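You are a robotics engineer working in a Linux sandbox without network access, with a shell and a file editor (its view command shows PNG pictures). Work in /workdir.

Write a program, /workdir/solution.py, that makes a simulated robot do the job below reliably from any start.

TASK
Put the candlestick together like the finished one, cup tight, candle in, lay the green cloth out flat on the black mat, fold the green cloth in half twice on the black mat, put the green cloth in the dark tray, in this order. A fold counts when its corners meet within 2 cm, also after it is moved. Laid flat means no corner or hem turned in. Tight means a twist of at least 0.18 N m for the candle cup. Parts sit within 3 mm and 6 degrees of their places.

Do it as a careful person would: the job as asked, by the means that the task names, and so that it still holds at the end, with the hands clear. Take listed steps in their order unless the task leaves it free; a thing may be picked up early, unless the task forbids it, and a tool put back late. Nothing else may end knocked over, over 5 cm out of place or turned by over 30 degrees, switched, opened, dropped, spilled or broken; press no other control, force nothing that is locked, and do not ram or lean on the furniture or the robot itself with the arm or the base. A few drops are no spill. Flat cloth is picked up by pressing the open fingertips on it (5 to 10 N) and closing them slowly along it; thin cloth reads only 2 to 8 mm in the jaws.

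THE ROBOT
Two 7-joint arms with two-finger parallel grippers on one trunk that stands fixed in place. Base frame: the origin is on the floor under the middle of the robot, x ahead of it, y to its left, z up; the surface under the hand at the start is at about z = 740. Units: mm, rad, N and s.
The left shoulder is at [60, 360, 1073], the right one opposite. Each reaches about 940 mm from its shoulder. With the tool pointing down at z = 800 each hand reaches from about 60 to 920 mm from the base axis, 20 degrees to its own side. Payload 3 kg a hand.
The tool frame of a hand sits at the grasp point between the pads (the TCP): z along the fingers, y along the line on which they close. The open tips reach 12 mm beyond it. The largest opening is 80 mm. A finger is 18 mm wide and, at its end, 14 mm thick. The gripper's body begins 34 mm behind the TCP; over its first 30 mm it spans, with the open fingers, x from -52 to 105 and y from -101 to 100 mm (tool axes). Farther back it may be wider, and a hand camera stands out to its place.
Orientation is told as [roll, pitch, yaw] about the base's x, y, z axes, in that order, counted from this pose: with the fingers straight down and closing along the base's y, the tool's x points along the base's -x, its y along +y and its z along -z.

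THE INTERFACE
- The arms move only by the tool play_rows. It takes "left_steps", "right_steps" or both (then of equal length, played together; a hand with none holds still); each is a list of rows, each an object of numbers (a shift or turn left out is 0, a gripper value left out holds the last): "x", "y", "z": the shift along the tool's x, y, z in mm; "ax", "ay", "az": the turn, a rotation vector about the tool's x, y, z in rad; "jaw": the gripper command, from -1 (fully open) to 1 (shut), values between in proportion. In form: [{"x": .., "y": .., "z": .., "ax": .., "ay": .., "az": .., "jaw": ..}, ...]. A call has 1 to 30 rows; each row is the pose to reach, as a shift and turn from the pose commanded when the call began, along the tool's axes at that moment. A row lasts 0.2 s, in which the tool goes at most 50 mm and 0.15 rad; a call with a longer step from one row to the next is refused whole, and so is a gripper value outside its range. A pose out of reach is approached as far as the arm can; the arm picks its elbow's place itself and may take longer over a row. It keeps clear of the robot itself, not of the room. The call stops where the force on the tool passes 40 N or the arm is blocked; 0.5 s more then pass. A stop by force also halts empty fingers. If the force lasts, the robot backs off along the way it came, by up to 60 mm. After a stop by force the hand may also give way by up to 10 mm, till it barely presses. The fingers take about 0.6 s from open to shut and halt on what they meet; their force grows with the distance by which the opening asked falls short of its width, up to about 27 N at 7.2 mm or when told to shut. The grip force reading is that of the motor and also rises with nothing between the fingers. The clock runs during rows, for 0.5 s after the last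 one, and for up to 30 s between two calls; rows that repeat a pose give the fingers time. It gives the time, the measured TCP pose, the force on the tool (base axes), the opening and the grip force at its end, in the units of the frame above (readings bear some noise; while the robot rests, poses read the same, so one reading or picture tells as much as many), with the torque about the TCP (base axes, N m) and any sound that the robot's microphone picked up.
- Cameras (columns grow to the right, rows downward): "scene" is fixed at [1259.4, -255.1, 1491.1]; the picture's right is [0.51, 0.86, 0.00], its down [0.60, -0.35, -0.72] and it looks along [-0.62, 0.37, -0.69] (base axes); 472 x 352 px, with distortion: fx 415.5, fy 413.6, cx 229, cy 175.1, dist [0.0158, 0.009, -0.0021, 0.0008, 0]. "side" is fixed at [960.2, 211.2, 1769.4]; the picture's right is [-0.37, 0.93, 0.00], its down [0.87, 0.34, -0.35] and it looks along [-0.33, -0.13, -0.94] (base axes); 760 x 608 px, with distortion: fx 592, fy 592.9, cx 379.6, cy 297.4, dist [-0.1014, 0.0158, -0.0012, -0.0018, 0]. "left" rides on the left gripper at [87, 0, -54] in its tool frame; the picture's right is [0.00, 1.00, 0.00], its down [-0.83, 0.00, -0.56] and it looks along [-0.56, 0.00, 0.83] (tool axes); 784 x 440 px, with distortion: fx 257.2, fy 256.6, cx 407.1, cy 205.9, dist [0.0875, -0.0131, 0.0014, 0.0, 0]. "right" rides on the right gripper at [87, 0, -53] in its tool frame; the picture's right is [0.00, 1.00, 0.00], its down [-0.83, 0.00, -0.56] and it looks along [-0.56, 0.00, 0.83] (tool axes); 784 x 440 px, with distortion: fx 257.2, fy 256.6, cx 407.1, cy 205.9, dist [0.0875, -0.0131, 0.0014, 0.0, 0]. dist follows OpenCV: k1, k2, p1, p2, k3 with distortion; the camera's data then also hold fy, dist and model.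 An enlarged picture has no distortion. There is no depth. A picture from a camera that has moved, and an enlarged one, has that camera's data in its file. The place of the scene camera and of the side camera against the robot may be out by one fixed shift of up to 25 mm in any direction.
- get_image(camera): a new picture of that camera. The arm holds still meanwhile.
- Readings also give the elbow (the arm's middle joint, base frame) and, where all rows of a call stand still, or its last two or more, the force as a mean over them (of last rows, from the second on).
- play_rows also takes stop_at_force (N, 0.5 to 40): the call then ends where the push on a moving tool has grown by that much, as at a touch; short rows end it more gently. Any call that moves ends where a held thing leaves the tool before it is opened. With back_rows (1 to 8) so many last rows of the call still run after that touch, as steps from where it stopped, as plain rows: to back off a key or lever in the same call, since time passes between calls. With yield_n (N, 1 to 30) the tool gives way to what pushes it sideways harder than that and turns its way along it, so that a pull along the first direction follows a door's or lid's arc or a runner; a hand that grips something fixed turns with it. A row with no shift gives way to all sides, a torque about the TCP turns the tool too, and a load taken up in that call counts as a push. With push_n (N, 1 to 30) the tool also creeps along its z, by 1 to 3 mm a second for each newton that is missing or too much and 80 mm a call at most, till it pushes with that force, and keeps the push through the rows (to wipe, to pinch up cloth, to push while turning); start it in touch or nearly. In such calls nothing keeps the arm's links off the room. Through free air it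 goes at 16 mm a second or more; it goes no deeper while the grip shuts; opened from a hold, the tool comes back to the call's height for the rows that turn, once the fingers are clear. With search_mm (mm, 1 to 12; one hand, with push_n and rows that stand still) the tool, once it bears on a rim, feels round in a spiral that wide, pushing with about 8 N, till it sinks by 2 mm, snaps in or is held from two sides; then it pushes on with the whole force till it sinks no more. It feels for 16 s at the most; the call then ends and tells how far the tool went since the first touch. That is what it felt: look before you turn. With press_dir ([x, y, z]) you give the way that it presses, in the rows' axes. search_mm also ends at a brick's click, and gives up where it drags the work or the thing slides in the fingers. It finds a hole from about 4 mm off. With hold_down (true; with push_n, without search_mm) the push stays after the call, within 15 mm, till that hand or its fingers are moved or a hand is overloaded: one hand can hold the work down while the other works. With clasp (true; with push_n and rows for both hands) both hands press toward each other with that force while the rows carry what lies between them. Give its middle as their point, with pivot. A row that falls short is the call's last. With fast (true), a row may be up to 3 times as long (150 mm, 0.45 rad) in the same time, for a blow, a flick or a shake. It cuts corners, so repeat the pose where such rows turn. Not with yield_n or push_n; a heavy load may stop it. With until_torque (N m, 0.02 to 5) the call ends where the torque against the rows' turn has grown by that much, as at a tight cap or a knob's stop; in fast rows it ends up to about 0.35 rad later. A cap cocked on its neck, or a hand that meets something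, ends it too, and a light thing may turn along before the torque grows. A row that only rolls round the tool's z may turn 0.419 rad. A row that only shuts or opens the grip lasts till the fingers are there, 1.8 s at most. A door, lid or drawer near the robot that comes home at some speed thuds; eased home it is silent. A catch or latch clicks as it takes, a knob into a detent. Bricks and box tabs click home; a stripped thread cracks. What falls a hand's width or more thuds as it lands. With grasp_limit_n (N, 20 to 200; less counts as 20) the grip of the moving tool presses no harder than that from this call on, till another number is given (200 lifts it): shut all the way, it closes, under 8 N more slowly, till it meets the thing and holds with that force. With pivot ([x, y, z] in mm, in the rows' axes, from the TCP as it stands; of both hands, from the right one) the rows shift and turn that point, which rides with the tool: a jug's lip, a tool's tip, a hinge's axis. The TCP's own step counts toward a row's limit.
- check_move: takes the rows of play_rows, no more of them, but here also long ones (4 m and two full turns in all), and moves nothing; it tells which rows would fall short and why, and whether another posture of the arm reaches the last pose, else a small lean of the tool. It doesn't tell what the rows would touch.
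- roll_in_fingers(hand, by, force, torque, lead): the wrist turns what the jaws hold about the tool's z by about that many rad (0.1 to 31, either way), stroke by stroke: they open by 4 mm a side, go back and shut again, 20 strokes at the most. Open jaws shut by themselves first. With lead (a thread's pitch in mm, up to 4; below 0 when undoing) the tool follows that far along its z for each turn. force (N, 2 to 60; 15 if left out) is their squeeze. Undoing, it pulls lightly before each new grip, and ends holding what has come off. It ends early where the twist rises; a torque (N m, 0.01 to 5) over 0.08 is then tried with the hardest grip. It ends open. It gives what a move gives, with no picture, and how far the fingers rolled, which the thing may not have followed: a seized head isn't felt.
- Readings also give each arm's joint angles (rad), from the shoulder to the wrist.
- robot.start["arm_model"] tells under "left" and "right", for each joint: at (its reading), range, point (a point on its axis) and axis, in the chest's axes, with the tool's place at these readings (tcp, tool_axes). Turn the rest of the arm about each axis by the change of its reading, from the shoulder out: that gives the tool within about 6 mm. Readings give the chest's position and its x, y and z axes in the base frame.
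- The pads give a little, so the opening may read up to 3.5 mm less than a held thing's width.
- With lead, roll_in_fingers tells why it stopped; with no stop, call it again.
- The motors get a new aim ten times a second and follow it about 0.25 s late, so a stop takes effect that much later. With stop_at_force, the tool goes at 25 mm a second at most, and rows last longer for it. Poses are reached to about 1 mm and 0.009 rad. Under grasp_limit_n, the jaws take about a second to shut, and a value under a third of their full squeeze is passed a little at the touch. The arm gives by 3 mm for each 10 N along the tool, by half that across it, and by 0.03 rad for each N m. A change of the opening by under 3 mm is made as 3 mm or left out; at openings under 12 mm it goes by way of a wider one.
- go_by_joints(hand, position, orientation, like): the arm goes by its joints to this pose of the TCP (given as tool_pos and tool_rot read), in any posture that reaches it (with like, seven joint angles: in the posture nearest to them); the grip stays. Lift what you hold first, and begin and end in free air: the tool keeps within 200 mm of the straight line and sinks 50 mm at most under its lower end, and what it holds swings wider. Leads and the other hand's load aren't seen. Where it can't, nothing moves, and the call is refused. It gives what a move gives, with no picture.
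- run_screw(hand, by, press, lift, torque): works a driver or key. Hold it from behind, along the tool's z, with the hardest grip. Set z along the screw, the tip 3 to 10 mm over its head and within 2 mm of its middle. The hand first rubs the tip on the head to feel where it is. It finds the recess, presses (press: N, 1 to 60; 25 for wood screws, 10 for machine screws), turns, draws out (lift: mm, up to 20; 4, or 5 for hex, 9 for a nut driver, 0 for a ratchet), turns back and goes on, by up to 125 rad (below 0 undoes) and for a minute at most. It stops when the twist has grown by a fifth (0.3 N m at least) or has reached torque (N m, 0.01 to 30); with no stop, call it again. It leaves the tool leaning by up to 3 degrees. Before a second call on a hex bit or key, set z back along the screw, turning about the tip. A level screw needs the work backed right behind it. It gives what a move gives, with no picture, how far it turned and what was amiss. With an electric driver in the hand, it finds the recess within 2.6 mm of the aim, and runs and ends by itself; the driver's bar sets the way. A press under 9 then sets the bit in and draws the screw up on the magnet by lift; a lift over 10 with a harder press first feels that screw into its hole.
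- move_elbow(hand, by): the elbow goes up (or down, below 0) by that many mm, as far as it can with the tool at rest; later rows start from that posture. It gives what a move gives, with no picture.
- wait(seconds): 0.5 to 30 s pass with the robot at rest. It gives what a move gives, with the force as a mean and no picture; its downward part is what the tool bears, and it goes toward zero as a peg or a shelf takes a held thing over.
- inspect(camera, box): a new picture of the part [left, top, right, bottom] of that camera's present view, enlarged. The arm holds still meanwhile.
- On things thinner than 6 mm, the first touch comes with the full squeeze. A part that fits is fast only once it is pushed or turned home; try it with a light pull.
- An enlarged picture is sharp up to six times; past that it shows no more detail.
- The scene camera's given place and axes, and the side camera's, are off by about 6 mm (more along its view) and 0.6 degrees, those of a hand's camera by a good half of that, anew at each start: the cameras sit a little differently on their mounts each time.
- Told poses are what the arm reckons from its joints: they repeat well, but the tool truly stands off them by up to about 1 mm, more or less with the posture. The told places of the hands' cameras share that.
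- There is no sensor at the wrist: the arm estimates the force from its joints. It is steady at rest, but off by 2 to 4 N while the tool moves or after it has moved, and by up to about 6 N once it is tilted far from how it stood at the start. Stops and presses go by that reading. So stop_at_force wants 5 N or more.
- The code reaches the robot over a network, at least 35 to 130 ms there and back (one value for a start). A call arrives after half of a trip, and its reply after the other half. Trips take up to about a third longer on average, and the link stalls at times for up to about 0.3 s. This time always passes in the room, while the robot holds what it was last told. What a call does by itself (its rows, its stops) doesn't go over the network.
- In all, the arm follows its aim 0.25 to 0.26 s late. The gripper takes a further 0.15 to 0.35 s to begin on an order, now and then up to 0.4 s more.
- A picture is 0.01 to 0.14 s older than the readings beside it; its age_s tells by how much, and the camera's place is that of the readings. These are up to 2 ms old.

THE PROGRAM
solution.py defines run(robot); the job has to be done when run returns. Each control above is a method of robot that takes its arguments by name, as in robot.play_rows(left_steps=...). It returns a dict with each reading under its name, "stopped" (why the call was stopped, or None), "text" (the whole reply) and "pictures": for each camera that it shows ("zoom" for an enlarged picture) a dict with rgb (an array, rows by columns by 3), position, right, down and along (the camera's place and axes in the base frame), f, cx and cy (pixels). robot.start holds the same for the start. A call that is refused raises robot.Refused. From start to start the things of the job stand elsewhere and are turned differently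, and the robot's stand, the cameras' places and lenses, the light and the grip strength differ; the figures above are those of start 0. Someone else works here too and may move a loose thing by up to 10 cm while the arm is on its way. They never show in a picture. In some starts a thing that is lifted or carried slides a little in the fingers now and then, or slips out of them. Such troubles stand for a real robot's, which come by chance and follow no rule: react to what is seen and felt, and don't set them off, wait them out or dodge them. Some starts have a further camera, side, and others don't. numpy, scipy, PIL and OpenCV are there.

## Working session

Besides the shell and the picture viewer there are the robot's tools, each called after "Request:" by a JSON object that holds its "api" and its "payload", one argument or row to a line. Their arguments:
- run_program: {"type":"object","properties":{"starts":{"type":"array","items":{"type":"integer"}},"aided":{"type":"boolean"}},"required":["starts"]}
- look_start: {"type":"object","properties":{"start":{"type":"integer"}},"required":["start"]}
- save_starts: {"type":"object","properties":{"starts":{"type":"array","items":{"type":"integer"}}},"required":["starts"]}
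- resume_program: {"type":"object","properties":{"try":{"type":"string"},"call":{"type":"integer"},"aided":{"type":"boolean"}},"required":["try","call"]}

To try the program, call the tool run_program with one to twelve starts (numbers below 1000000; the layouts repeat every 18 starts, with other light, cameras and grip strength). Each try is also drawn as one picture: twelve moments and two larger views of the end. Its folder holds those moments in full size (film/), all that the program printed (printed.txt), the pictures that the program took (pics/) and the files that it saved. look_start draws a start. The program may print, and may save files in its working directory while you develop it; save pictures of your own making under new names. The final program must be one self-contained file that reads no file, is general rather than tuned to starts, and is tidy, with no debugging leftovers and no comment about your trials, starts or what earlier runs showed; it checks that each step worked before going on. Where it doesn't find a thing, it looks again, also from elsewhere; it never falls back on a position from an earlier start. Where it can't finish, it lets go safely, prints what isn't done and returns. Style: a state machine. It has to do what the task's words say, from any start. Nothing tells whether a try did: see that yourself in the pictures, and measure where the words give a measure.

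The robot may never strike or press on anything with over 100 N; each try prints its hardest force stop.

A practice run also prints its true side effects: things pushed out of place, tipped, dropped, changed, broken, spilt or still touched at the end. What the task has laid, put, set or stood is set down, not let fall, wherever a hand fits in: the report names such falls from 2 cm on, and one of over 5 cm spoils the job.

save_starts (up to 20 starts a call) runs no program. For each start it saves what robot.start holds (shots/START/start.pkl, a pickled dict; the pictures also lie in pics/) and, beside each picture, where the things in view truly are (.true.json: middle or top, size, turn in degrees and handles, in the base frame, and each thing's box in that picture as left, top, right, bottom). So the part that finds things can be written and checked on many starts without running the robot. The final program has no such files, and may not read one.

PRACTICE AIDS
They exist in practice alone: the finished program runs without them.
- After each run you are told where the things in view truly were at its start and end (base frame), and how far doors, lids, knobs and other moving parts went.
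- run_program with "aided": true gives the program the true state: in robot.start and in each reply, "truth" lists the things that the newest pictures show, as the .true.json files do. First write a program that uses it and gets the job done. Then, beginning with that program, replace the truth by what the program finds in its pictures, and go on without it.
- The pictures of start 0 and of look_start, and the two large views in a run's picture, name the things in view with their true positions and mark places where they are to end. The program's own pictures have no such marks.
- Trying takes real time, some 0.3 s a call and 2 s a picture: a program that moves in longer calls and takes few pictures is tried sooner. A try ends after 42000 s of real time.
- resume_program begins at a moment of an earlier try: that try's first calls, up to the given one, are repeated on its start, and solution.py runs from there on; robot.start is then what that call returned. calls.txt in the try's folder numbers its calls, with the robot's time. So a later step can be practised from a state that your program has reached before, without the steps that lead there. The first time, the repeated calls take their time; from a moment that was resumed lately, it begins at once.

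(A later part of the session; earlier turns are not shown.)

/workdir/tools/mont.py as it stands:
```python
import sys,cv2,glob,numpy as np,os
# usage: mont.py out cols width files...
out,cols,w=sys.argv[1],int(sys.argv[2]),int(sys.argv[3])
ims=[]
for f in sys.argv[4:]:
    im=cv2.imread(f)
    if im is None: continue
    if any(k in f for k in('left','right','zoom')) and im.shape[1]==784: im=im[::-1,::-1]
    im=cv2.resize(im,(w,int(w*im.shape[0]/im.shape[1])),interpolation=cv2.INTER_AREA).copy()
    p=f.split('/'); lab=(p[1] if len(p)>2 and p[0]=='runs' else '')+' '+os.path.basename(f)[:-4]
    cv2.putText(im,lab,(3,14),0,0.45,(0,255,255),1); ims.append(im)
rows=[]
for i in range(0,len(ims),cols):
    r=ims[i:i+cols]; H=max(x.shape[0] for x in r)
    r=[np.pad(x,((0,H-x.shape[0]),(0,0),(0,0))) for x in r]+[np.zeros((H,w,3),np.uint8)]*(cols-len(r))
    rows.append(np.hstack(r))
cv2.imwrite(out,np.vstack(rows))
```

```bash
cd /workdir && cat tools/f1b.py | head -30; python tools/f1b.py 046; python tools/f2b.py 046
```

```text
import sys,glob,json,numpy as np
np.set_printoptions(suppress=True,precision=0,linewidth=220)
for run in sys.argv[1:]:
  for d in sorted(glob.glob(f'/workdir/runs/{run}_start*'),key=lambda d:int(d.split('start')[-1])):
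    last=None
    for l in open(d+'/log.txt'):
        if l.startswith('MEAS'):
            m=json.loads(l[5:])
            if last and m['label']=='fold_first' and m['corners'] and last['corners']:
                c0=np.array(last['corners']); c=np.array(m['corners']); o=np.argsort(c0[:,1]); s=f"{d.split('/')[-1][-7:]} shot{m['shot']} pre m{last['misfit']:.0f} sides{np.array(last['sides'])} post m{m['misfit']:.0f} sides{np.array(m['sides'])} g{np.array(m['gaps'])} |"
                for h,ix in (('R',o[:2]),('L',o[2:])):
                    n,f=sorted(ix,key=lambda i:c0[i,0]); s+=f" {h} n{n}f{f} z0 {c0[n,2]-742:.0f},{c0[f,2]-742:.0f} top-low{c[f]-c[n]} z {c[n,2]-742:.0f},{c[f,2]-742:.0f}"
                print(s)
            last=m
start60 shot9 pre m13 sides[279. 294. 291. 296.] post m10 sides[146. 294. 140. 294.] g[-2.  1. -1.  5.] | R n2f3 z0 1,6 top-low[ 6. -2.  1.] z 5,6 L n1f0 z0 6,14 top-low[-17.  -3.  -5.] z 6,1
start60 shot29 pre m12 sides[280. 286. 295. 294.] post m8 sides[142. 295. 147. 295.] g[ 0. -1.  2.  3.] | R n3f0 z0 1,14 top-low[-2. -2. -2.] z 3,1 L n2f1 z0 1,18 top-low[ 1. -2. -2.] z 3,1
start61 shot8 pre m15 sides[277. 293. 291. 299.] post m5 sides[148. 299. 150. 297.] g[ 3. -1.  2. -1.] | R n1f0 z0 1,16 top-low[ 1. -3. -1.] z 2,1 L n2f3 z0 3,15 top-low[ 1. -2. -5.] z 6,1
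start61 shot23 pre m7 sides[293. 289. 285. 298.] post m7 sides[147. 293. 143. 299.] g[ 1.  4. -0. -0.] | R n2f1 z0 2,12 top-low[ 0.  3. -3.] z 4,1 L n3f0 z0 5,11 top-low[ 5.  5. -3.] z 4,1
start62 shot12 pre m12 sides[283. 296. 280. 294.] post m4 sides[148. 294. 146. 296.] g[ 2.  0.  2. -0.] | R n3f0 z0 3,14 top-low[ 6. -7. -2.] z 3,1 L n2f1 z0 2,18 top-low[ 4. -3. -4.] z 5,1
start62 shot23 pre m8 sides[288. 295. 293. 297.] post m7 sides[149. 292. 146. 301.] g[ 4. -2. -2. -1.] | R n3f0 z0 4,13 top-low[ 2. -9.  1.] z 5,6 L n2f1 z0 1,20 top-low[  5.  -5. -10.] z 11,1
start63 shot6 pre m13 sides[280. 292. 279. 292.] post m6 sides[148. 294. 144. 299.] g[ 2.  2. -1. -2.] | R n0f1 z0 11,14 top-low[ 19.  -3. -11.] z 12,1 L n3f2 z0 1,1 top-low[13.  2. -6.] z 8,2
start63 shot20 pre m6 sides[288. 289. 289. 297.] post m9 sides[144. 295. 147. 298.] g[ 5. -3.  2. -2.] | R n1f2 z0 1,11 top-low[ 3. -6.  0.] z 1,1 L n0f3 z0 11,17 top-low[ -3.  -2. -17.] z 18,1
start63 shot30 pre m11 sides[285. 294. 294. 294.] post m9 sides[141. 295. 150. 300.] g[-4. -0. -1.  5.] | R n0f3 z0 2,1 top-low[17. 17. -6.] z 11,5 L n1f2 z0 10,8 top-low[  1.   8. -10.] z 11,1
start64 shot6 pre m7 sides[293. 290. 291. 299.] post m7 sides[146. 295. 143. 303.] g[ 2.  1. -1.  0.] | R n0f1 z0 15,10 top-low[  1.  -1. -14.] z 15,1 L n3f2 z0 1,1 top-low[ 2.  5. -1.] z 2,1
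start65 shot15 pre m13 sides[292. 279. 287. 290.] post m8 sides[144. 290. 144. 297.] g[ 5. -1. -2. -1.] | R n3f0 z0 1,11 top-low[ 3. -4.  0.] z 1,1 L n2f1 z0 1,15 top-low[ 4. -6. -4.] z 13,9
start65 shot25 pre m6 sides[295. 288. 290. 297.] post m3 sides[148. 296. 148. 297.] g[2. 0. 2. 0.] | R n1f2 z0 9,9 top-low[ 0. -4. -6.] z 12,6 L n0f3 z0 6,1 top-low[ 2. -4. -3.] z 12,9
start66 shot5 pre m10 sides[294. 282. 295. 297.] post m15 sides[153. 291. 146. 307.] g[ 9. -2.  2.  9.] | R n3f0 z0 3,4 top-low[  6. -11.  -5.] z 6,1 L n2f1 z0 1,20 top-low[-12. -11.  -2.] z 3,1
start66 shot18 pre m8 sides[285. 297. 284. 299.] post m9 sides[153. 294. 145. 305.] g[ 5. -1.  1.  1.] | R n0f1 z0 7,20 top-low[ 4.  1. -6.] z 7,1 L n3f2 z0 1,12 top-low[2. 6. 1.] z 3,4
start67 shot18 pre m13 sides[290. 285. 279. 298.] post m17 sides[147. 295. 142. 309.] g[11.  1. -0. -2.] | R n1f2 z0 6,3 top-low[ 16. -10.  -1.] z 6,5 L n0f3 z0 5,23 top-low[  4. -11.  -6.] z 7,1
start68 shot13 pre m22 sides[290. 294. 270. 302.] post m6 sides[144. 295. 144. 301.] g[ 2. -1. -2.  1.] | R n0f1 z0 1,18 top-low[5. 2. 0.] z 1,1 L n3f2 z0 1,9 top-low[ 6.  3. -3.] z 6,3
start68 shot22 pre m11 sides[288. 291. 294. 295.] post m7 sides[145. 289. 151. 296.] g[-0. -2.  3.  2.] | R n2f1 z0 3,3 top-low[ 5. -3. -6.] z 11,5 L n3f0 z0 5,1 top-low[-2. -2. -3.] z 6,3
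start69 shot6 pre m9 sides[285. 294. 293. 301.] post m6 sides[146. 296. 146. 302.] g[ 0.  1. -0. -0.] | R n0f1 z0 1,1 top-low[17. -3. -1.] z 2,1 L n3f2 z0 1,1 top-low[ 4. -5. -1.] z 2,1
start69 shot19 pre m7 sides[285. 292. 293. 294.] post m7 sides[143. 294. 151. 303.] g[-2. -0. -1.  4.] | R n2f3 z0 5,6 top-low[ 3.  2. -2.] z 7,5 L n1f0 z0 3,4 top-low[ 4.  6. -4.] z 5,1
start71 shot7 pre m13 sides[279. 290. 290. 300.] post m3 sides[149. 297. 149. 298.] g[2. 2. 1. 0.] | R n1f0 z0 1,16 top-low[ 0. -4. -2.] z 3,1 L n2f3 z0 2,17 top-low[ 2. -3. -3.] z 4,1
60 setbac   F1 L[-17.  -3.  -5.] R[ 6. -2.  1.] D100 m45 [107. 155. 166. 153.] lf,ln,rn,rf [-9.  4. 13.] [ 0. 58.  1.] [  9. -41.   7.] [  0. -20.  24.]
60 fold_s   F1 L[ 1. -2. -2.] R[-2. -2. -2.] D21 m10 [154. 148. 150. 154.] lf,ln,rn,rf [ 2. -6.  2.] [ 1. -4.  6.] [6. 2. 3.] [-10.  10.   9.]
60 stow    D22 m20 [164. 145. 143. 154.] lf,ln,rn,rf [ 2. -4.  9.] [ 6. -0. 15.] [ 4. -4.  7.] [-12.   8.  15.]
61 fold_s   F1 L[ 1. -2. -5.] R[ 1. -3. -1.] D13 m6 [149. 146. 152. 150.] lf,ln,rn,rf [-4.  2.  2.] [-4. -2.  7.] [7. 0. 1.] [0. 0. 1.]
61 stow    D11 m5 [156. 148. 148. 152.] lf,ln,rn,rf [-5.  1.  7.] [-2. -1. 13.] [ 6. -1.  5.] [0. 0. 7.]
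61 fold_s   F1 L[ 5.  5. -3.] R[ 0.  3. -3.] D16 m4 [151. 148. 149. 148.] lf,ln,rn,rf [-6.  3.  8.] [-0. -0. 10.] [ 8. -3.  2.] [-0.  1.  7.]
61 stow    D16 m10 [156. 145. 147. 158.] lf,ln,rn,rf [-5.  4. 14.] [ 1.  3. 16.] [ 6. -6.  7.] [-1. -1. 12.]
62 fold_s   F1 L[ 4. -3. -4.] R[ 6. -7. -2.] D10 m7 [149. 145. 150. 151.] lf,ln,rn,rf [-2.  2.  4.] [-2. -5.  7.] [ 5. -0.  1.] [-2.  4.  2.]
62 stow    D9 m7 [154. 148. 148. 149.] lf,ln,rn,rf [-3.  1.  8.] [ 1. -1. 13.] [ 5. -2.  6.] [-3.  2.  6.]
62 fold_s   F1 L[  5.  -5. -10.] R[ 2. -9.  1.] D16 m6 [150. 146. 148. 148.] lf,ln,rn,rf [-2.  1.  3.] [-2. -4. 13.] [8. 0. 1.] [-4.  2.  1.]
62 stow    D13 m8 [155. 147. 146. 149.] lf,ln,rn,rf [-3.  1.  6.] [ 0. -1. 16.] [ 6. -1.  6.] [-4.  1.  4.]
63 setbac   F1 L[13.  2. -6.] R[ 19.  -3. -11.] D289 m42 [152. 254. 146. 298.] lf,ln,rn,rf [ 12. 144.   1.] [ -2. 144.   8.] [ -15. -144.   10.] [   5. -145.    1.]
63 fold_s   F1 L[ -3.  -2. -17.] R[ 3. -6.  0.] D28 m16 [160. 148. 145. 159.] lf,ln,rn,rf [ 4. -8.  1.] [-1. -4. 20.] [ 9. -1.  4.] [-13.  12.   1.]
63 fold_s   F1 L[  1.   8. -10.] R[17. 17. -6.] D18 m7 [153. 145. 150. 154.] lf,ln,rn,rf [-5. -2.  8.] [ 3. -0. 16.] [ 7. -2.  3.] [-5.  4.  1.]
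63 stow    D18 m9 [161. 144. 147. 154.] lf,ln,rn,rf [-5. -3. 12.] [ 4.  2. 19.] [ 8. -3.  7.] [-6.  3.  4.]
64 fold_s   F1 L[ 2.  5. -1.] R[  1.  -1. -14.] D10 m6 [152. 146. 151. 148.] lf,ln,rn,rf [-5. -1.  6.] [ 4. -3.  6.] [3. 2. 1.] [-3.  1.  4.]
64 stow    D9 m5 [155. 147. 147. 153.] lf,ln,rn,rf [-4. -0.  9.] [ 2.  1. 12.] [ 4. -0.  4.] [-2. -0.  8.]
65 fold_s   F1 L[ 4. -6. -4.] R[ 3. -4.  0.] D19 m8 [148. 151. 149. 147.] lf,ln,rn,rf [-2.  2. 13.] [-1. -2. 23.] [ 6. -0.  6.] [-4.  2.  5.]
65 fold_s   F1 L[ 2. -4. -3.] R[ 0. -4. -6.] D155 m144 [ 62. 144. 183. 296.] lf,ln,rn,rf [-29.  69.  13.] [ 40. -70.   4.] [ 17. -37.   3.] [-27.  38.   6.]
66 fold_s   F1 L[2. 6. 1.] R[ 4.  1. -6.] D32 m23 [164. 143. 149. 159.] lf,ln,rn,rf [-12.   6.  10.] [ 3. -1.  8.] [15. -8.  1.] [-7.  3.  8.]
68 fold_s   F1 L[ 6.  3. -3.] R[5. 2. 0.] D16 m7 [152. 145. 149. 153.] lf,ln,rn,rf [-5.  3. 10.] [-5.  1. 11.] [ 8. -4.  4.] [ 3. -1.  6.]
68 stow    D18 m13 [155. 144. 148. 162.] lf,ln,rn,rf [-6.  4. 18.] [-4.  2. 18.] [ 8. -4.  9.] [ 2. -2. 14.]
68 fold_s   F1 L[-2. -2. -3.] R[ 5. -3. -6.] D15 m4 [149. 148. 150. 150.] lf,ln,rn,rf [-1. -2.  6.] [-2.  1. 13.] [ 7. -2.  1.] [-3.  3.  1.]
68 stow    D15 m11 [155. 146. 148. 156.] lf,ln,rn,rf [-1. -0. 11.] [ 0.  4. 16.] [ 5. -4.  4.] [-4.  2.  4.]
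69 fold_s   F1 L[ 4. -5. -1.] R[17. -3. -1.] D30 m16 [164. 146. 153. 153.] lf,ln,rn,rf [-11.   2.   3.] [ 6. -8.  2.] [14. -7.  1.] [-9. 12.  1.]
69 fold_s   F1 L[ 4.  6. -4.] R[ 3.  2. -2.] D19 m10 [157. 146. 151. 153.] lf,ln,rn,rf [-10.   4.   1.] [-2.  3.  8.] [ 8. -3.  1.] [ 5. -3.  2.]
69 stow    D22 m18 [160. 148. 148. 163.] lf,ln,rn,rf [-12.   4.   5.] [-4.  4. 11.] [ 9. -4.  4.] [ 6. -4.  7.]
71 fold_s   F1 L[ 2. -3. -3.] R[ 0. -4. -2.] D13 m6 [151. 146. 151. 151.] lf,ln,rn,rf [-2. -1.  4.] [-2. -2. 10.] [6. 2. 1.] [-2.  0.  2.]
71 stow    D10 m10 [154. 147. 151. 153.] lf,ln,rn,rf [-3.  0.  8.] [-1. -1. 13.] [4. 1. 4.] [-1.  0.  5.]
```

```bash
cd /workdir && grep -E "SIGHT|SETBACK|^< find|^< pick|^table|^mat" runs/046_start70/log.txt | head -40 | cut -c1-230; ls runs/046_start70/pics/*.png | sed 's#.*/##' | sort -n | head -30 | tr '\n' ' '; echo; ls runs/046_start62/pics/*.png | sed 's#.*/##' | sort -n | head -24 | tr '\n' ' '
```

```text
mat Rectangle(centre=array([758.1,  90.5]), size=array([357.1, 357.4]), yaw=np.float64(0.003450257845905578)) {'left': array([ 2.7,  3.1,  4.5, -3. ,  5.2,  2.2]), 'right': array([ -4.7,   3.4,   6.1,   4.8,   3.6, -13.8])}
table 740.9 Rectangle(centre=array([751.2, 398.7]), size=array([222.5, 222.5]), yaw=0.0)
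< find t=63.3    foot[ 796.3 -158.7] ball[ 655.2 -145. ] stem[ 700.8 -206.2] collar[ 891.2 -150.3] drip pan[ 622.7 -225.7] cup[ 764.2 -284. ] candle[ 845.7 -259.3]
SIGHT 44 foot 0 z956 yaw3.06 fit 0.88 at 794.78 -158.67 moved -1.56 0.00 lean 0.00 0.00 truth [798.0, -161.0, 810.0] 0 -90.0
SIGHT 47 foot 0 z906 yaw3.06 fit 0.88 at 794.41 -159.26 moved -0.37 -0.59 lean 0.00 0.00 truth [798.0, -161.0, 810.0] 0 -90.0
< pick t=81.8 (array([ 794.8, -158.7,  862.9]), 3.06, array([0., 0.]), 26.0, 'room', 30.0, 'right', 0.0, 'w', 5.8)   
SIGHT 61 foot 0 z956 yaw3.05 fit 0.85 at 610.54 -343.15 moved 0.26 1.94 lean 0.00 0.00 truth [613.0, -345.0, 810.0] 0 -90.0
SIGHT 65 foot 0 z956 yaw-0.09 fit 0.83 at 615.60 -344.06 moved 5.06 -0.91 lean 0.00 0.00 truth [613.0, -345.0, 810.0] 0 -90.0
SIGHT 67 foot 0 z956 yaw-0.09 fit 0.85 at 615.73 -343.93 moved 0.13 0.13 lean 0.00 0.00 truth [613.0, -345.0, 810.0] 0 -90.0
SETBACK stand_foot not to be seen: cup 
SETBACK find_parts not to be seen: cup 
SETBACK find_parts not to be seen: collar 
< find t=584.2    ball[ 651.3 -147.7] stem[ 697.5 -208.8] collar[ 890.  -151.6] drip pan[ 618.6 -229.1] cup[ 760.2 -287.4] candle[ 844.2 -262.1] foot[ 610.5 -346.5]
SIGHT 260 ball 0 z956 yaw1.60 fit 0.90 at 654.31 -148.19 moved 2.98 -0.52 lean 0.00 0.00 truth [655.0, -146.0, 753.0] 0 -67.0
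SIGHT 263 ball 0 z791 yaw1.60 fit 0.83 at 655.87 -147.37 moved 1.56 0.81 lean 0.00 0.00 truth [655.0, -146.0, 753.0] 0 -67.0
< pick t=622.2 (array([ 654.3, -148.2,  757.9]), 1.6, array([0., 0.]), 55.0, 'room', 19.5, 'right', 0.0, 'w', 35.7)   
SIGHT 271 foot 0 z956 yaw1.60 fit 0.82 at 610.89 -346.76 moved 0.39 -0.26 lean 0.00 0.00 truth [613.0, -345.0, 810.0] 0 -90.0
SIGHT 274 foot 0 z909 yaw1.60 fit 0.84 at 611.39 -346.43 moved 0.50 0.33 lean 0.00 0.00 truth [613.0, -345.0, 810.0] 0 -90.0
SIGHT 283 stem 1 z956 yaw1.66 fit 0.92 at 700.09 -208.70 moved 2.59 0.13 lean 0.00 0.00 truth [701.0, -208.0, 765.0] 0 -129.0
SIGHT 286 stem 1 z815 yaw1.66 fit 0.91 at 700.83 -209.00 moved 0.74 -0.30 lean 0.00 0.00 truth [701.0, -208.0, 765.0] 0 -129.0
< pick t=651.3 (array([ 700.1, -208.7,  787.9]), 1.66, array([0., 0.]), 43.5, 'room', 25.1, 'right', 0.0, 'w', 22.8)   
SETBACK thread_part the stem slipped out of the fingers 
SETBACK find_parts not to be seen: collar, cup 
SETBACK find_parts not to be seen: collar, cup 
SETBACK find_parts not to be seen: cup 
SETBACK find_parts not to be seen: collar 
SETBACK find_parts not to be seen: collar, cup 
SETBACK find_parts not to be seen: collar, cup 
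< find t=1279.6    collar[692.9 283.8] drip pan[ 618.5 -229.3] cup[ 760.8 -287.2] candle[ 844.5 -262.4] foot[ 609.4 -346.3] stem[ 697.2 -209.3]
SIGHT 627 stem 1 z956 yaw3.19 fit 0.93 at 698.85 -209.72 moved 1.69 -0.39 lean 0.00 0.00 truth [701.0, -208.0, 765.0] 0 -110.0
SIGHT 630 stem 1 z815 yaw3.19 fit 0.81 at 699.52 -210.76 moved 0.67 -1.04 lean 0.00 0.00 truth [701.0, -208.0, 765.0] 0 -110.0
< pick t=1307.0 (array([ 698.9, -209.7,  787.9]), 3.19, array([0., 0.]), 43.5, 'room', 30.0, 'right', 0.0, 'w', 22.8)   
SIGHT 635 foot 1 z956 yaw3.19 fit 0.85 at 609.94 -346.42 moved 0.52 -0.13 lean 0.00 0.00 truth [611.0, -345.0, 810.0] 0 -90.0
SIGHT 639 foot 1 z939 yaw3.19 fit 0.87 at 609.60 -346.59 moved -0.33 -0.17 lean 0.00 0.00 truth [611.0, -345.0, 810.0] 0 -90.0
SETBACK thread_part the collar is hemmed in or out of reach 
< find t=1399.4    collar[ 888.9 -151.2] drip pan[ 618.2 -229.1] cup[ 759.9 -287.3] candle[ 844.3 -262.6] foot[ 610.3 -346.9]
SIGHT 692 collar 2 z1061 yaw3.59 fit 0.92 at 895.42 -153.13 moved 6.48 -1.94 lean 0.00 0.00 truth [896.0, -152.0, 748.0] 0 -78.0
SIGHT 694 collar 2 z1061 yaw3.59 fit 0.90 at 894.90 -153.39 moved -0.52 -0.26 lean 0.00 0.00 truth [896.0, -152.0, 748.0] 0 -78.0
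SIGHT 697 collar 2 z789 yaw3.58 fit 0.91 at 896.08 -156.73 moved 1.19 -3.33 lean 0.00 0.00 truth [896.0, -152.0, 748.0] 0 -78.0
SETBACK thread_part the fingers came down on something 
000_left.png 000_right.png 000_scene.png 000_side.png 002_left.png 003_right.png 008_left.png 012_left.png 021_right.png 023_right.png 026_right.png 028_right.png 031_right.png 034_right.png 037_right.png 041_right.png 043_right.png 046_right.png 048_right.png 051_right.png 055_zoom.png 058_zoom.png 075_zoom.png 080_zoom.png 082_zoom.png 092_right.png 094_right.png 096_right.png 099_right.png 101_right.png 
000_left.png 000_right.png 000_scene.png 000_side.png 002_left.png 003_right.png 008_left.png 011_left.png 020_right.png 023_right.png 025_right.png 027_right.png 030_right.png 033_right.png 036_right.png 037_left.png 038_right.png 043_left.png 047_left.png 056_right.png 059_right.png 061_right.png 063_right.png 066_right.png 
```

```bash
cd /workdir && P=runs/046_start70/pics; python tools/mont.py view/a.png 2 700 $P/002_left.png $P/003_right.png $P/008_left.png $P/012_left.png $P/023_right.png $P/031_right.png $P/034_right.png $P/037_right.png; grep -hE "^mat|^table" runs/046_*/log.txt | cut -c1-220 | sed 's/Rectangle//; s/array//g; s/np.float64//'
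```

```text
mat (centre=([759.1,  88.5]), size=([358.1, 358.1]), yaw=(-0.00023668265405025845)) {'left': ([ 1.1,  1.2, -2.6, -5.1,  1.9, -1.5]), 'right': ([ 2.8,  0.3, -0.1,  0.8,  2. , -1.2])}
table 740.0 (centre=([753.8, 395. ]), size=([222.5, 225. ]), yaw=0.0)
mat (centre=([759.5,  90.1]), size=([359.5, 359.7]), yaw=(0.0003503053721032539)) {'left': ([ 2.7,  0.1, -2.1, -3.8, -5.7,  2.4]), 'right': ([ -1.8,   1.6,   2.3,   4.7, -10.7,   1.
table 740.5 (centre=([752.5, 401.2]), size=([225. , 222.5]), yaw=0.0)
mat (centre=([759.6,  89.3]), size=([358.4, 358.5]), yaw=(-0.0024323676706353476)) {'left': ([ 0.5, -0.6, 11.7, -1.2,  1.1, -2.3]), 'right': ([ 1.7,  2.8, -6.1,  2. , -0.2,  3.1])}
table 739.8 (centre=([755. , 398.8]), size=([220. , 222.5]), yaw=0.0)
mat (centre=([759.6,  89.7]), size=([358.6, 358.9]), yaw=(0.0010686696691241482)) {'left': ([  6.2,  -4.6,   1.5, -11.1,   3.1,  -2.7]), 'right': ([-0.8,  1.3,  0.1, -3.6, -4. , -0.
table 740.3 (centre=([753.8, 397.5]), size=([222.5, 225. ]), yaw=0.0)
mat (centre=([760.8,  89.7]), size=([359.1, 359.3]), yaw=(0.0009041552456494895)) {'left': ([ 2.6, -1.8, -3.8,  0.5, -1. , -7.2]), 'right': ([-0.1,  0.8,  1.5,  1.1,  4.5,  1.3])}
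table 741.0 (centre=([753.7, 398.7]), size=([222.5, 222.5]), yaw=0.0)
mat (centre=([759.8,  89.7]), size=([359.3, 359.2]), yaw=(-0.0014474180019264631)) {'left': ([ 1.3, -2.3, -1.3, -4.5, -8. , -1.9]), 'right': ([ 1.9, -4.3, -4.5, -7. ,  4.6,  6.4])}
table 740.1 (centre=([753.8, 397.5]), size=([222.5, 225. ]), yaw=0.0)
mat (centre=([759.2,  89.9]), size=([359.6, 359.6]), yaw=(0.001028674187977241)) {'left': ([  4.1,   1.3, -10.1,  -1. ,   1.3,  -0.1]), 'right': ([ 1.9, -1.4, -2.6, -1.8,  6.7,  2.2
table 741.0 (centre=([753.8, 400. ]), size=([222.5, 225. ]), yaw=0.0)
mat (centre=([760.2,  89.7]), size=([359.6, 359.4]), yaw=(0.00024619886162824677)) {'left': ([ -5.2,   2.1,  -2.6,  -5.6,   5.3, -10.1]), 'right': ([ 0.3,  3.7, -0. ,  1.8,  1.9, -0
table 740.6 (centre=([753.8, 397.5]), size=([222.5, 225. ]), yaw=0.0)
mat (centre=([759.7,  89.6]), size=([359. , 359.1]), yaw=(0.0004953527194579163)) {'left': ([-2. , -0.9, -4.1,  0.8, -2.3,  1.1]), 'right': ([ -0.3,   1.8,   2. ,  -0.5,  -1.1, -10.
table 740.3 (centre=([753.8, 397.5]), size=([222.5, 225. ]), yaw=0.0)
mat (centre=([759.1,  89.9]), size=([358.4, 358.9]), yaw=(0.00015171722740863088)) {'left': ([ 1.2, -2.7,  4.6,  0.7,  0.9, -2.8]), 'right': ([-0.7, -3.1, -0.5, -1.3, -2.1,  2.2])}
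table 740.6 (centre=([752.5, 401.2]), size=([220. , 222.5]), yaw=0.0)
mat (centre=([758.1,  90.5]), size=([357.1, 357.4]), yaw=(0.003450257845905578)) {'left': ([ 2.7,  3.1,  4.5, -3. ,  5.2,  2.2]), 'right': ([ -4.7,   3.4,   6.1,   4.8,   3.6, -13.8
table 740.9 (centre=([751.2, 398.7]), size=([222.5, 222.5]), yaw=0.0)
mat (centre=([759.4,  89.6]), size=([358.8, 359.2]), yaw=(-0.00015096039814692323)) {'left': ([ 1.2, -3.2, -4.7, -7.8,  0.5,  3.6]), 'right': ([ 0.4, -1.7, -1.5,  2.3,  9.5, -1.6])}
table 740.4 (centre=([753.8, 396.2]), size=([222.5, 227.5]), yaw=0.0)
```

View /workdir/view/a.png

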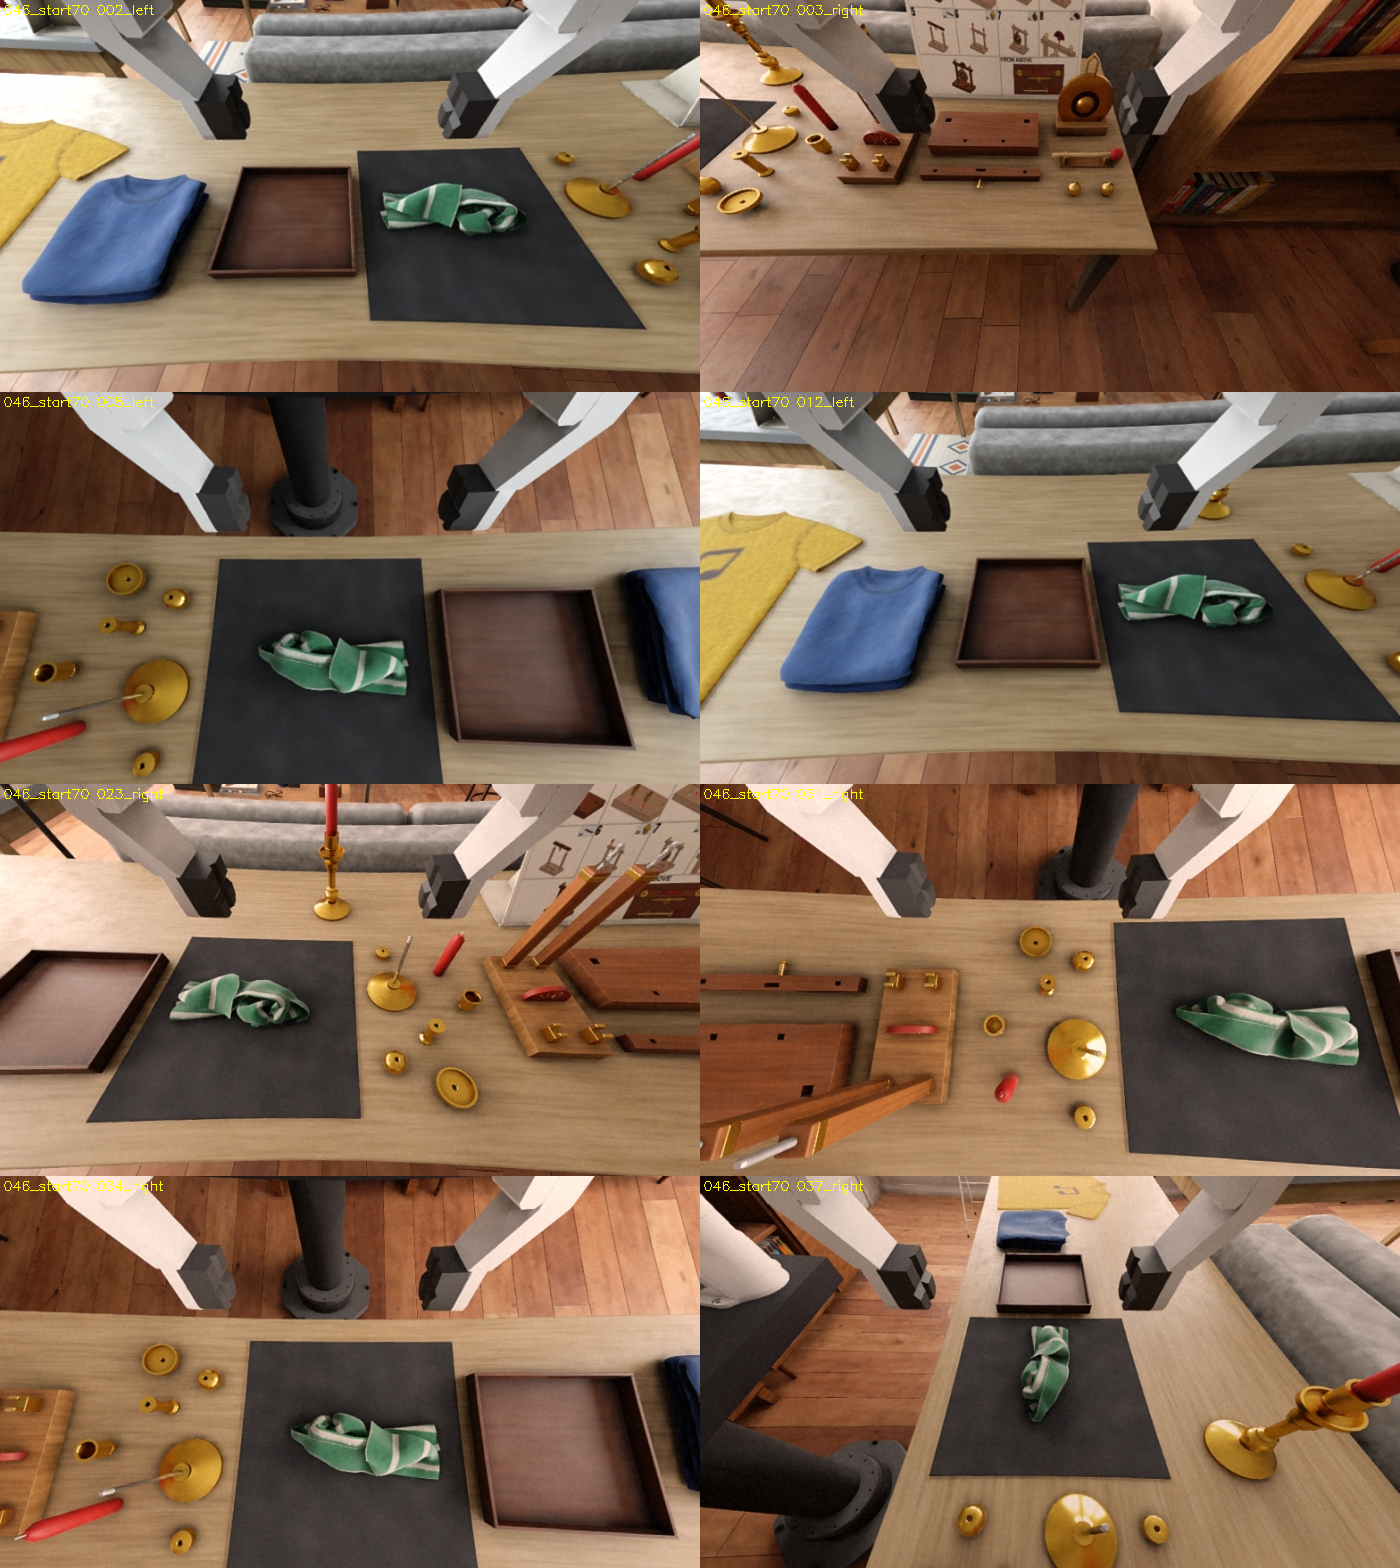

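```bash
cd /workdir && ls tools; cat tools/cam.py | head -30; cat runs/046_start70/pics/023_right.json; ls runs/046_start70/pics | sort -n | head -20 | tr '\n' ' '; sed -n '/def on_plane/,/^def hand_skin/p' src/10_geometry.py
```

```text
arch.py
build.py
cam.py
dry_cloth2.py
dry_cloth4.py
dry_cloth5.py
dry_grasps.py
dry_job.py
dry_res.py
dry_stick.py
f1.py
f1b.py
f1c.py
f2b.py
fake.py
fake2.py
fake3.py
flat.py
grasps.py
head0.py
head1.py
hems.py
lg.py
meas.py
mont.py
off.py
peek.py
pick.py
pics.py
reach.py
sel.py
seq.py
shapes.py
sm.py
snaps.py
states.py
sub.py
tops.py
truth.py
views.py
import numpy as np, cv2, json
def load(path):
    c=json.load(open(path.replace('.png','.json')))
    c={k:(np.array(v,float) if isinstance(v,list) else v) for k,v in c.items()}
    c['rgb']=cv2.imread(path)[:,:,::-1].copy()
    return c
def project(c,P):
    P=np.asarray(P,float); d=P-c['position']
    z=d@c['along']; x=d@c['right']/z; y=d@c['down']/z
    if 'dist' in c:
        k1,k2,p1,p2,k3=c['dist']; r2=x*x+y*y; g=1+r2*(k1+r2*(k2+r2*k3))
        x,y=x*g+2*p1*x*y+p2*(r2+2*x*x), y*g+p1*(r2+2*y*y)+2*p2*x*y
    return np.stack([c['cx']+c['f']*x,c['cy']+c.get('fy',c['f'])*y],-1)
def sample(c,P,interp=cv2.INTER_CUBIC):
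    uv=project(c,P).astype(np.float32)
    return cv2.remap(c['rgb'],uv[...,0],uv[...,1],interp)
def topview(c,x0,x1,y0,y1,z,res=1.0):
    xs=np.arange(x1,x0,-res); ys=np.arange(y1,y0,-res)
    X,Y=np.meshgrid(xs,ys,indexing='ij')
    return sample(c,np.stack([X,Y,np.full_like(X,z)],-1))
def elevation(c,p,z0,z1,w,res=0.5):
    d=np.array(p[:2])-c['position'][:2]; d/=np.linalg.norm(d); u=np.array([d[1],-d[0]])
    zs=np.arange(z1,z0,-res); us=np.arange(-w,w,res)
    Z,U=np.meshgrid(zs,us,indexing='ij')
    return sample(c,np.stack([p[0]+U*u[0],p[1]+U*u[1],Z],-1))
{"position": [537.0, -48.0, 1113.8], "right": [-0.0021, 1.0, -0.0021], "down": [0.8262, 0.0028, 0.5634], "along": [0.5634, -0.0005, -0.8262], "f": 257.2, "cx": 407.1, "cy": 205.9, "fy": 256.6, "dist": [0.0875, -0.0131, 0.0014, 0.0, 0], "model": "radial", "age_s": 0.017}000_left.json 000_left.png 000_right.json 000_right.png 000_scene.json 000_scene.png 000_side.json 000_side.png 002_left.json 002_left.png 003_right.json 003_right.png 008_left.json 008_left.png 012_left.json 012_left.png 021_right.json 021_right.png 023_right.json 023_right.png     def on_plane(self, pixels, z):
        """Where the rays through these pixels meet the level plane at z."""
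        flat = (np.asarray(pixels, float).reshape(-1, 1, 2) - self.middle) / self.focal
        flat = cv2.undistortPoints(flat, np.eye(3), self.dist).reshape(-1, 2)
        rays = at(flat, 1.0) @ self.axes.T
        return self.position + rays * ((z - self.position[2]) / np.minimum(rays[:, 2], -1e-3))[:, None]

    def sample(self, points, image=None):
        """The picture's values (or those of a map made from it) at a 2-D array of points."""
        pixels = self.project(points).astype(np.float32)
        image = self.rgb if image is None else np.asarray(image, np.float32)
        return cv2.remap(image, pixels[..., 0], pixels[..., 1], cv2.INTER_LINEAR)


class Grid:
    """A patch of the table as an array: rows along x, columns along y."""

    def __init__(self, low, high, cell):
        self.low, self.cell = np.array(low, float), cell
        steps = [np.arange(a, b, cell) for a, b in zip(low, high)]
        self.xy = np.stack(np.meshgrid(*steps, indexing="ij"), -1)
        self.shape = self.xy.shape[:2]

    def lookup(self, array, points, outside=0):
        index = np.round((np.asarray(points)[..., :2] - self.low) / self.cell).astype(int)
        inside = np.all((index >= 0) & (index < self.shape), -1)
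        index = np.clip(index, 0, np.array(self.shape) - 1)
        return np.where(inside, array[index[..., 0], index[..., 1]], outside)

    def outline(self, mask):
        """The points round the largest patch of a mask, anticlockwise from above."""
        contours, _ = cv2.findContours(mask.astype(np.uint8), cv2.RETR_EXTERNAL, cv2.CHAIN_APPROX_NONE)
        contour = max(contours, key=cv2.contourArea)[:, 0, ::-1].astype(np.float32)
        turning = 1 if cv2.contourArea(contour, oriented=True) > 0 else -1
        return self.low + contour[::turning].astype(float) * self.cell


@dataclass
class Rectangle:
    """A level rectangle whose first axis is the one nearest to the base's x."""
    centre: np.ndarray
    size: np.ndarray
    yaw: float

    @classmethod
    def around(cls, points):
        centre, size, degrees = cv2.minAreaRect(np.asarray(points, np.float32))
        yaw = wrap(math.radians(degrees), math.pi / 2)
        swapped = abs(wrap(math.radians(degrees) - yaw, math.pi)) > 1.0
        return cls(np.array(centre), np.array(size[::-1] if swapped else size), yaw)

    @property
    def axes(self):
        return np.array([way(self.yaw), left_of(way(self.yaw))])

    def place(self, local):
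        return self.centre + np.asarray(local, float) @ self.axes

    def local(self, points):
        return (np.asarray(points, float)[..., :2] - self.centre) @ self.axes.T

    def corners(self):
        """Near right, far right, far left, near left."""
        return self.place(np.array([[-1, -1], [1, -1], [1, 1], [-1, 1]]) * self.size / 2)

    def outside(self, points):
        """How far points lie outside (below 0: inside)."""
        return np.max(np.abs(self.local(points)) - self.size / 2, -1)


def box_corners(x, y, z):
    return np.array(list(itertools.product(x, y, z)), float)


def hand_solids(opening):
    """A hand as convex solids, each given by its corners in the tool frame; the fingers come first."""
    half = opening / 2
    finger = np.r_[box_corners((-10, 10), (half, half + 14), (-8, TIP)),
                   box_corners((-11, 11), (half + 4, half + 29), (-34, -24))]
    ring = np.array([way(angle) for angle in np.linspace(0, 2 * math.pi, 10, endpoint=False)])
    return [finger, finger * [1, -1, 1],
            box_corners((-22, 22), (-101, 101), (-100, -34)),
            box_corners((-52, -22), (-16, 16), (-78, -43)),
            box_corners((72, 105), (-15, 15), (-78, -44)),
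            box_corners((22, 80), (-8, 8), (-100, -72)),
            box_corners((-25, 25), (0, 92), (-145, -110)),
            np.r_[at(46 * ring, -100), at(55 * ring, -210)]]


@functools.cache
def hand_skin(opening):
```

```bash
cd /workdir; ls; wc -l src/*.py; ls runs | tail -15
```

```text
dev
pics
runs
shots
solution.py
src
start0
tools
view
    42 src/00_head.py
   290 src/10_geometry.py
   189 src/20_arms.py
   300 src/30_table.py
   201 src/40_parts.py
   216 src/50_bench.py
   561 src/60_candlestick.py
   535 src/70_cloth.py
   248 src/90_job.py
  2582 total
045_start57
045_start58
045_start59
046_start60
046_start61
046_start62
046_start63
046_start64
046_start65
046_start66
046_start67
046_start68
046_start69
046_start70
046_start71
```

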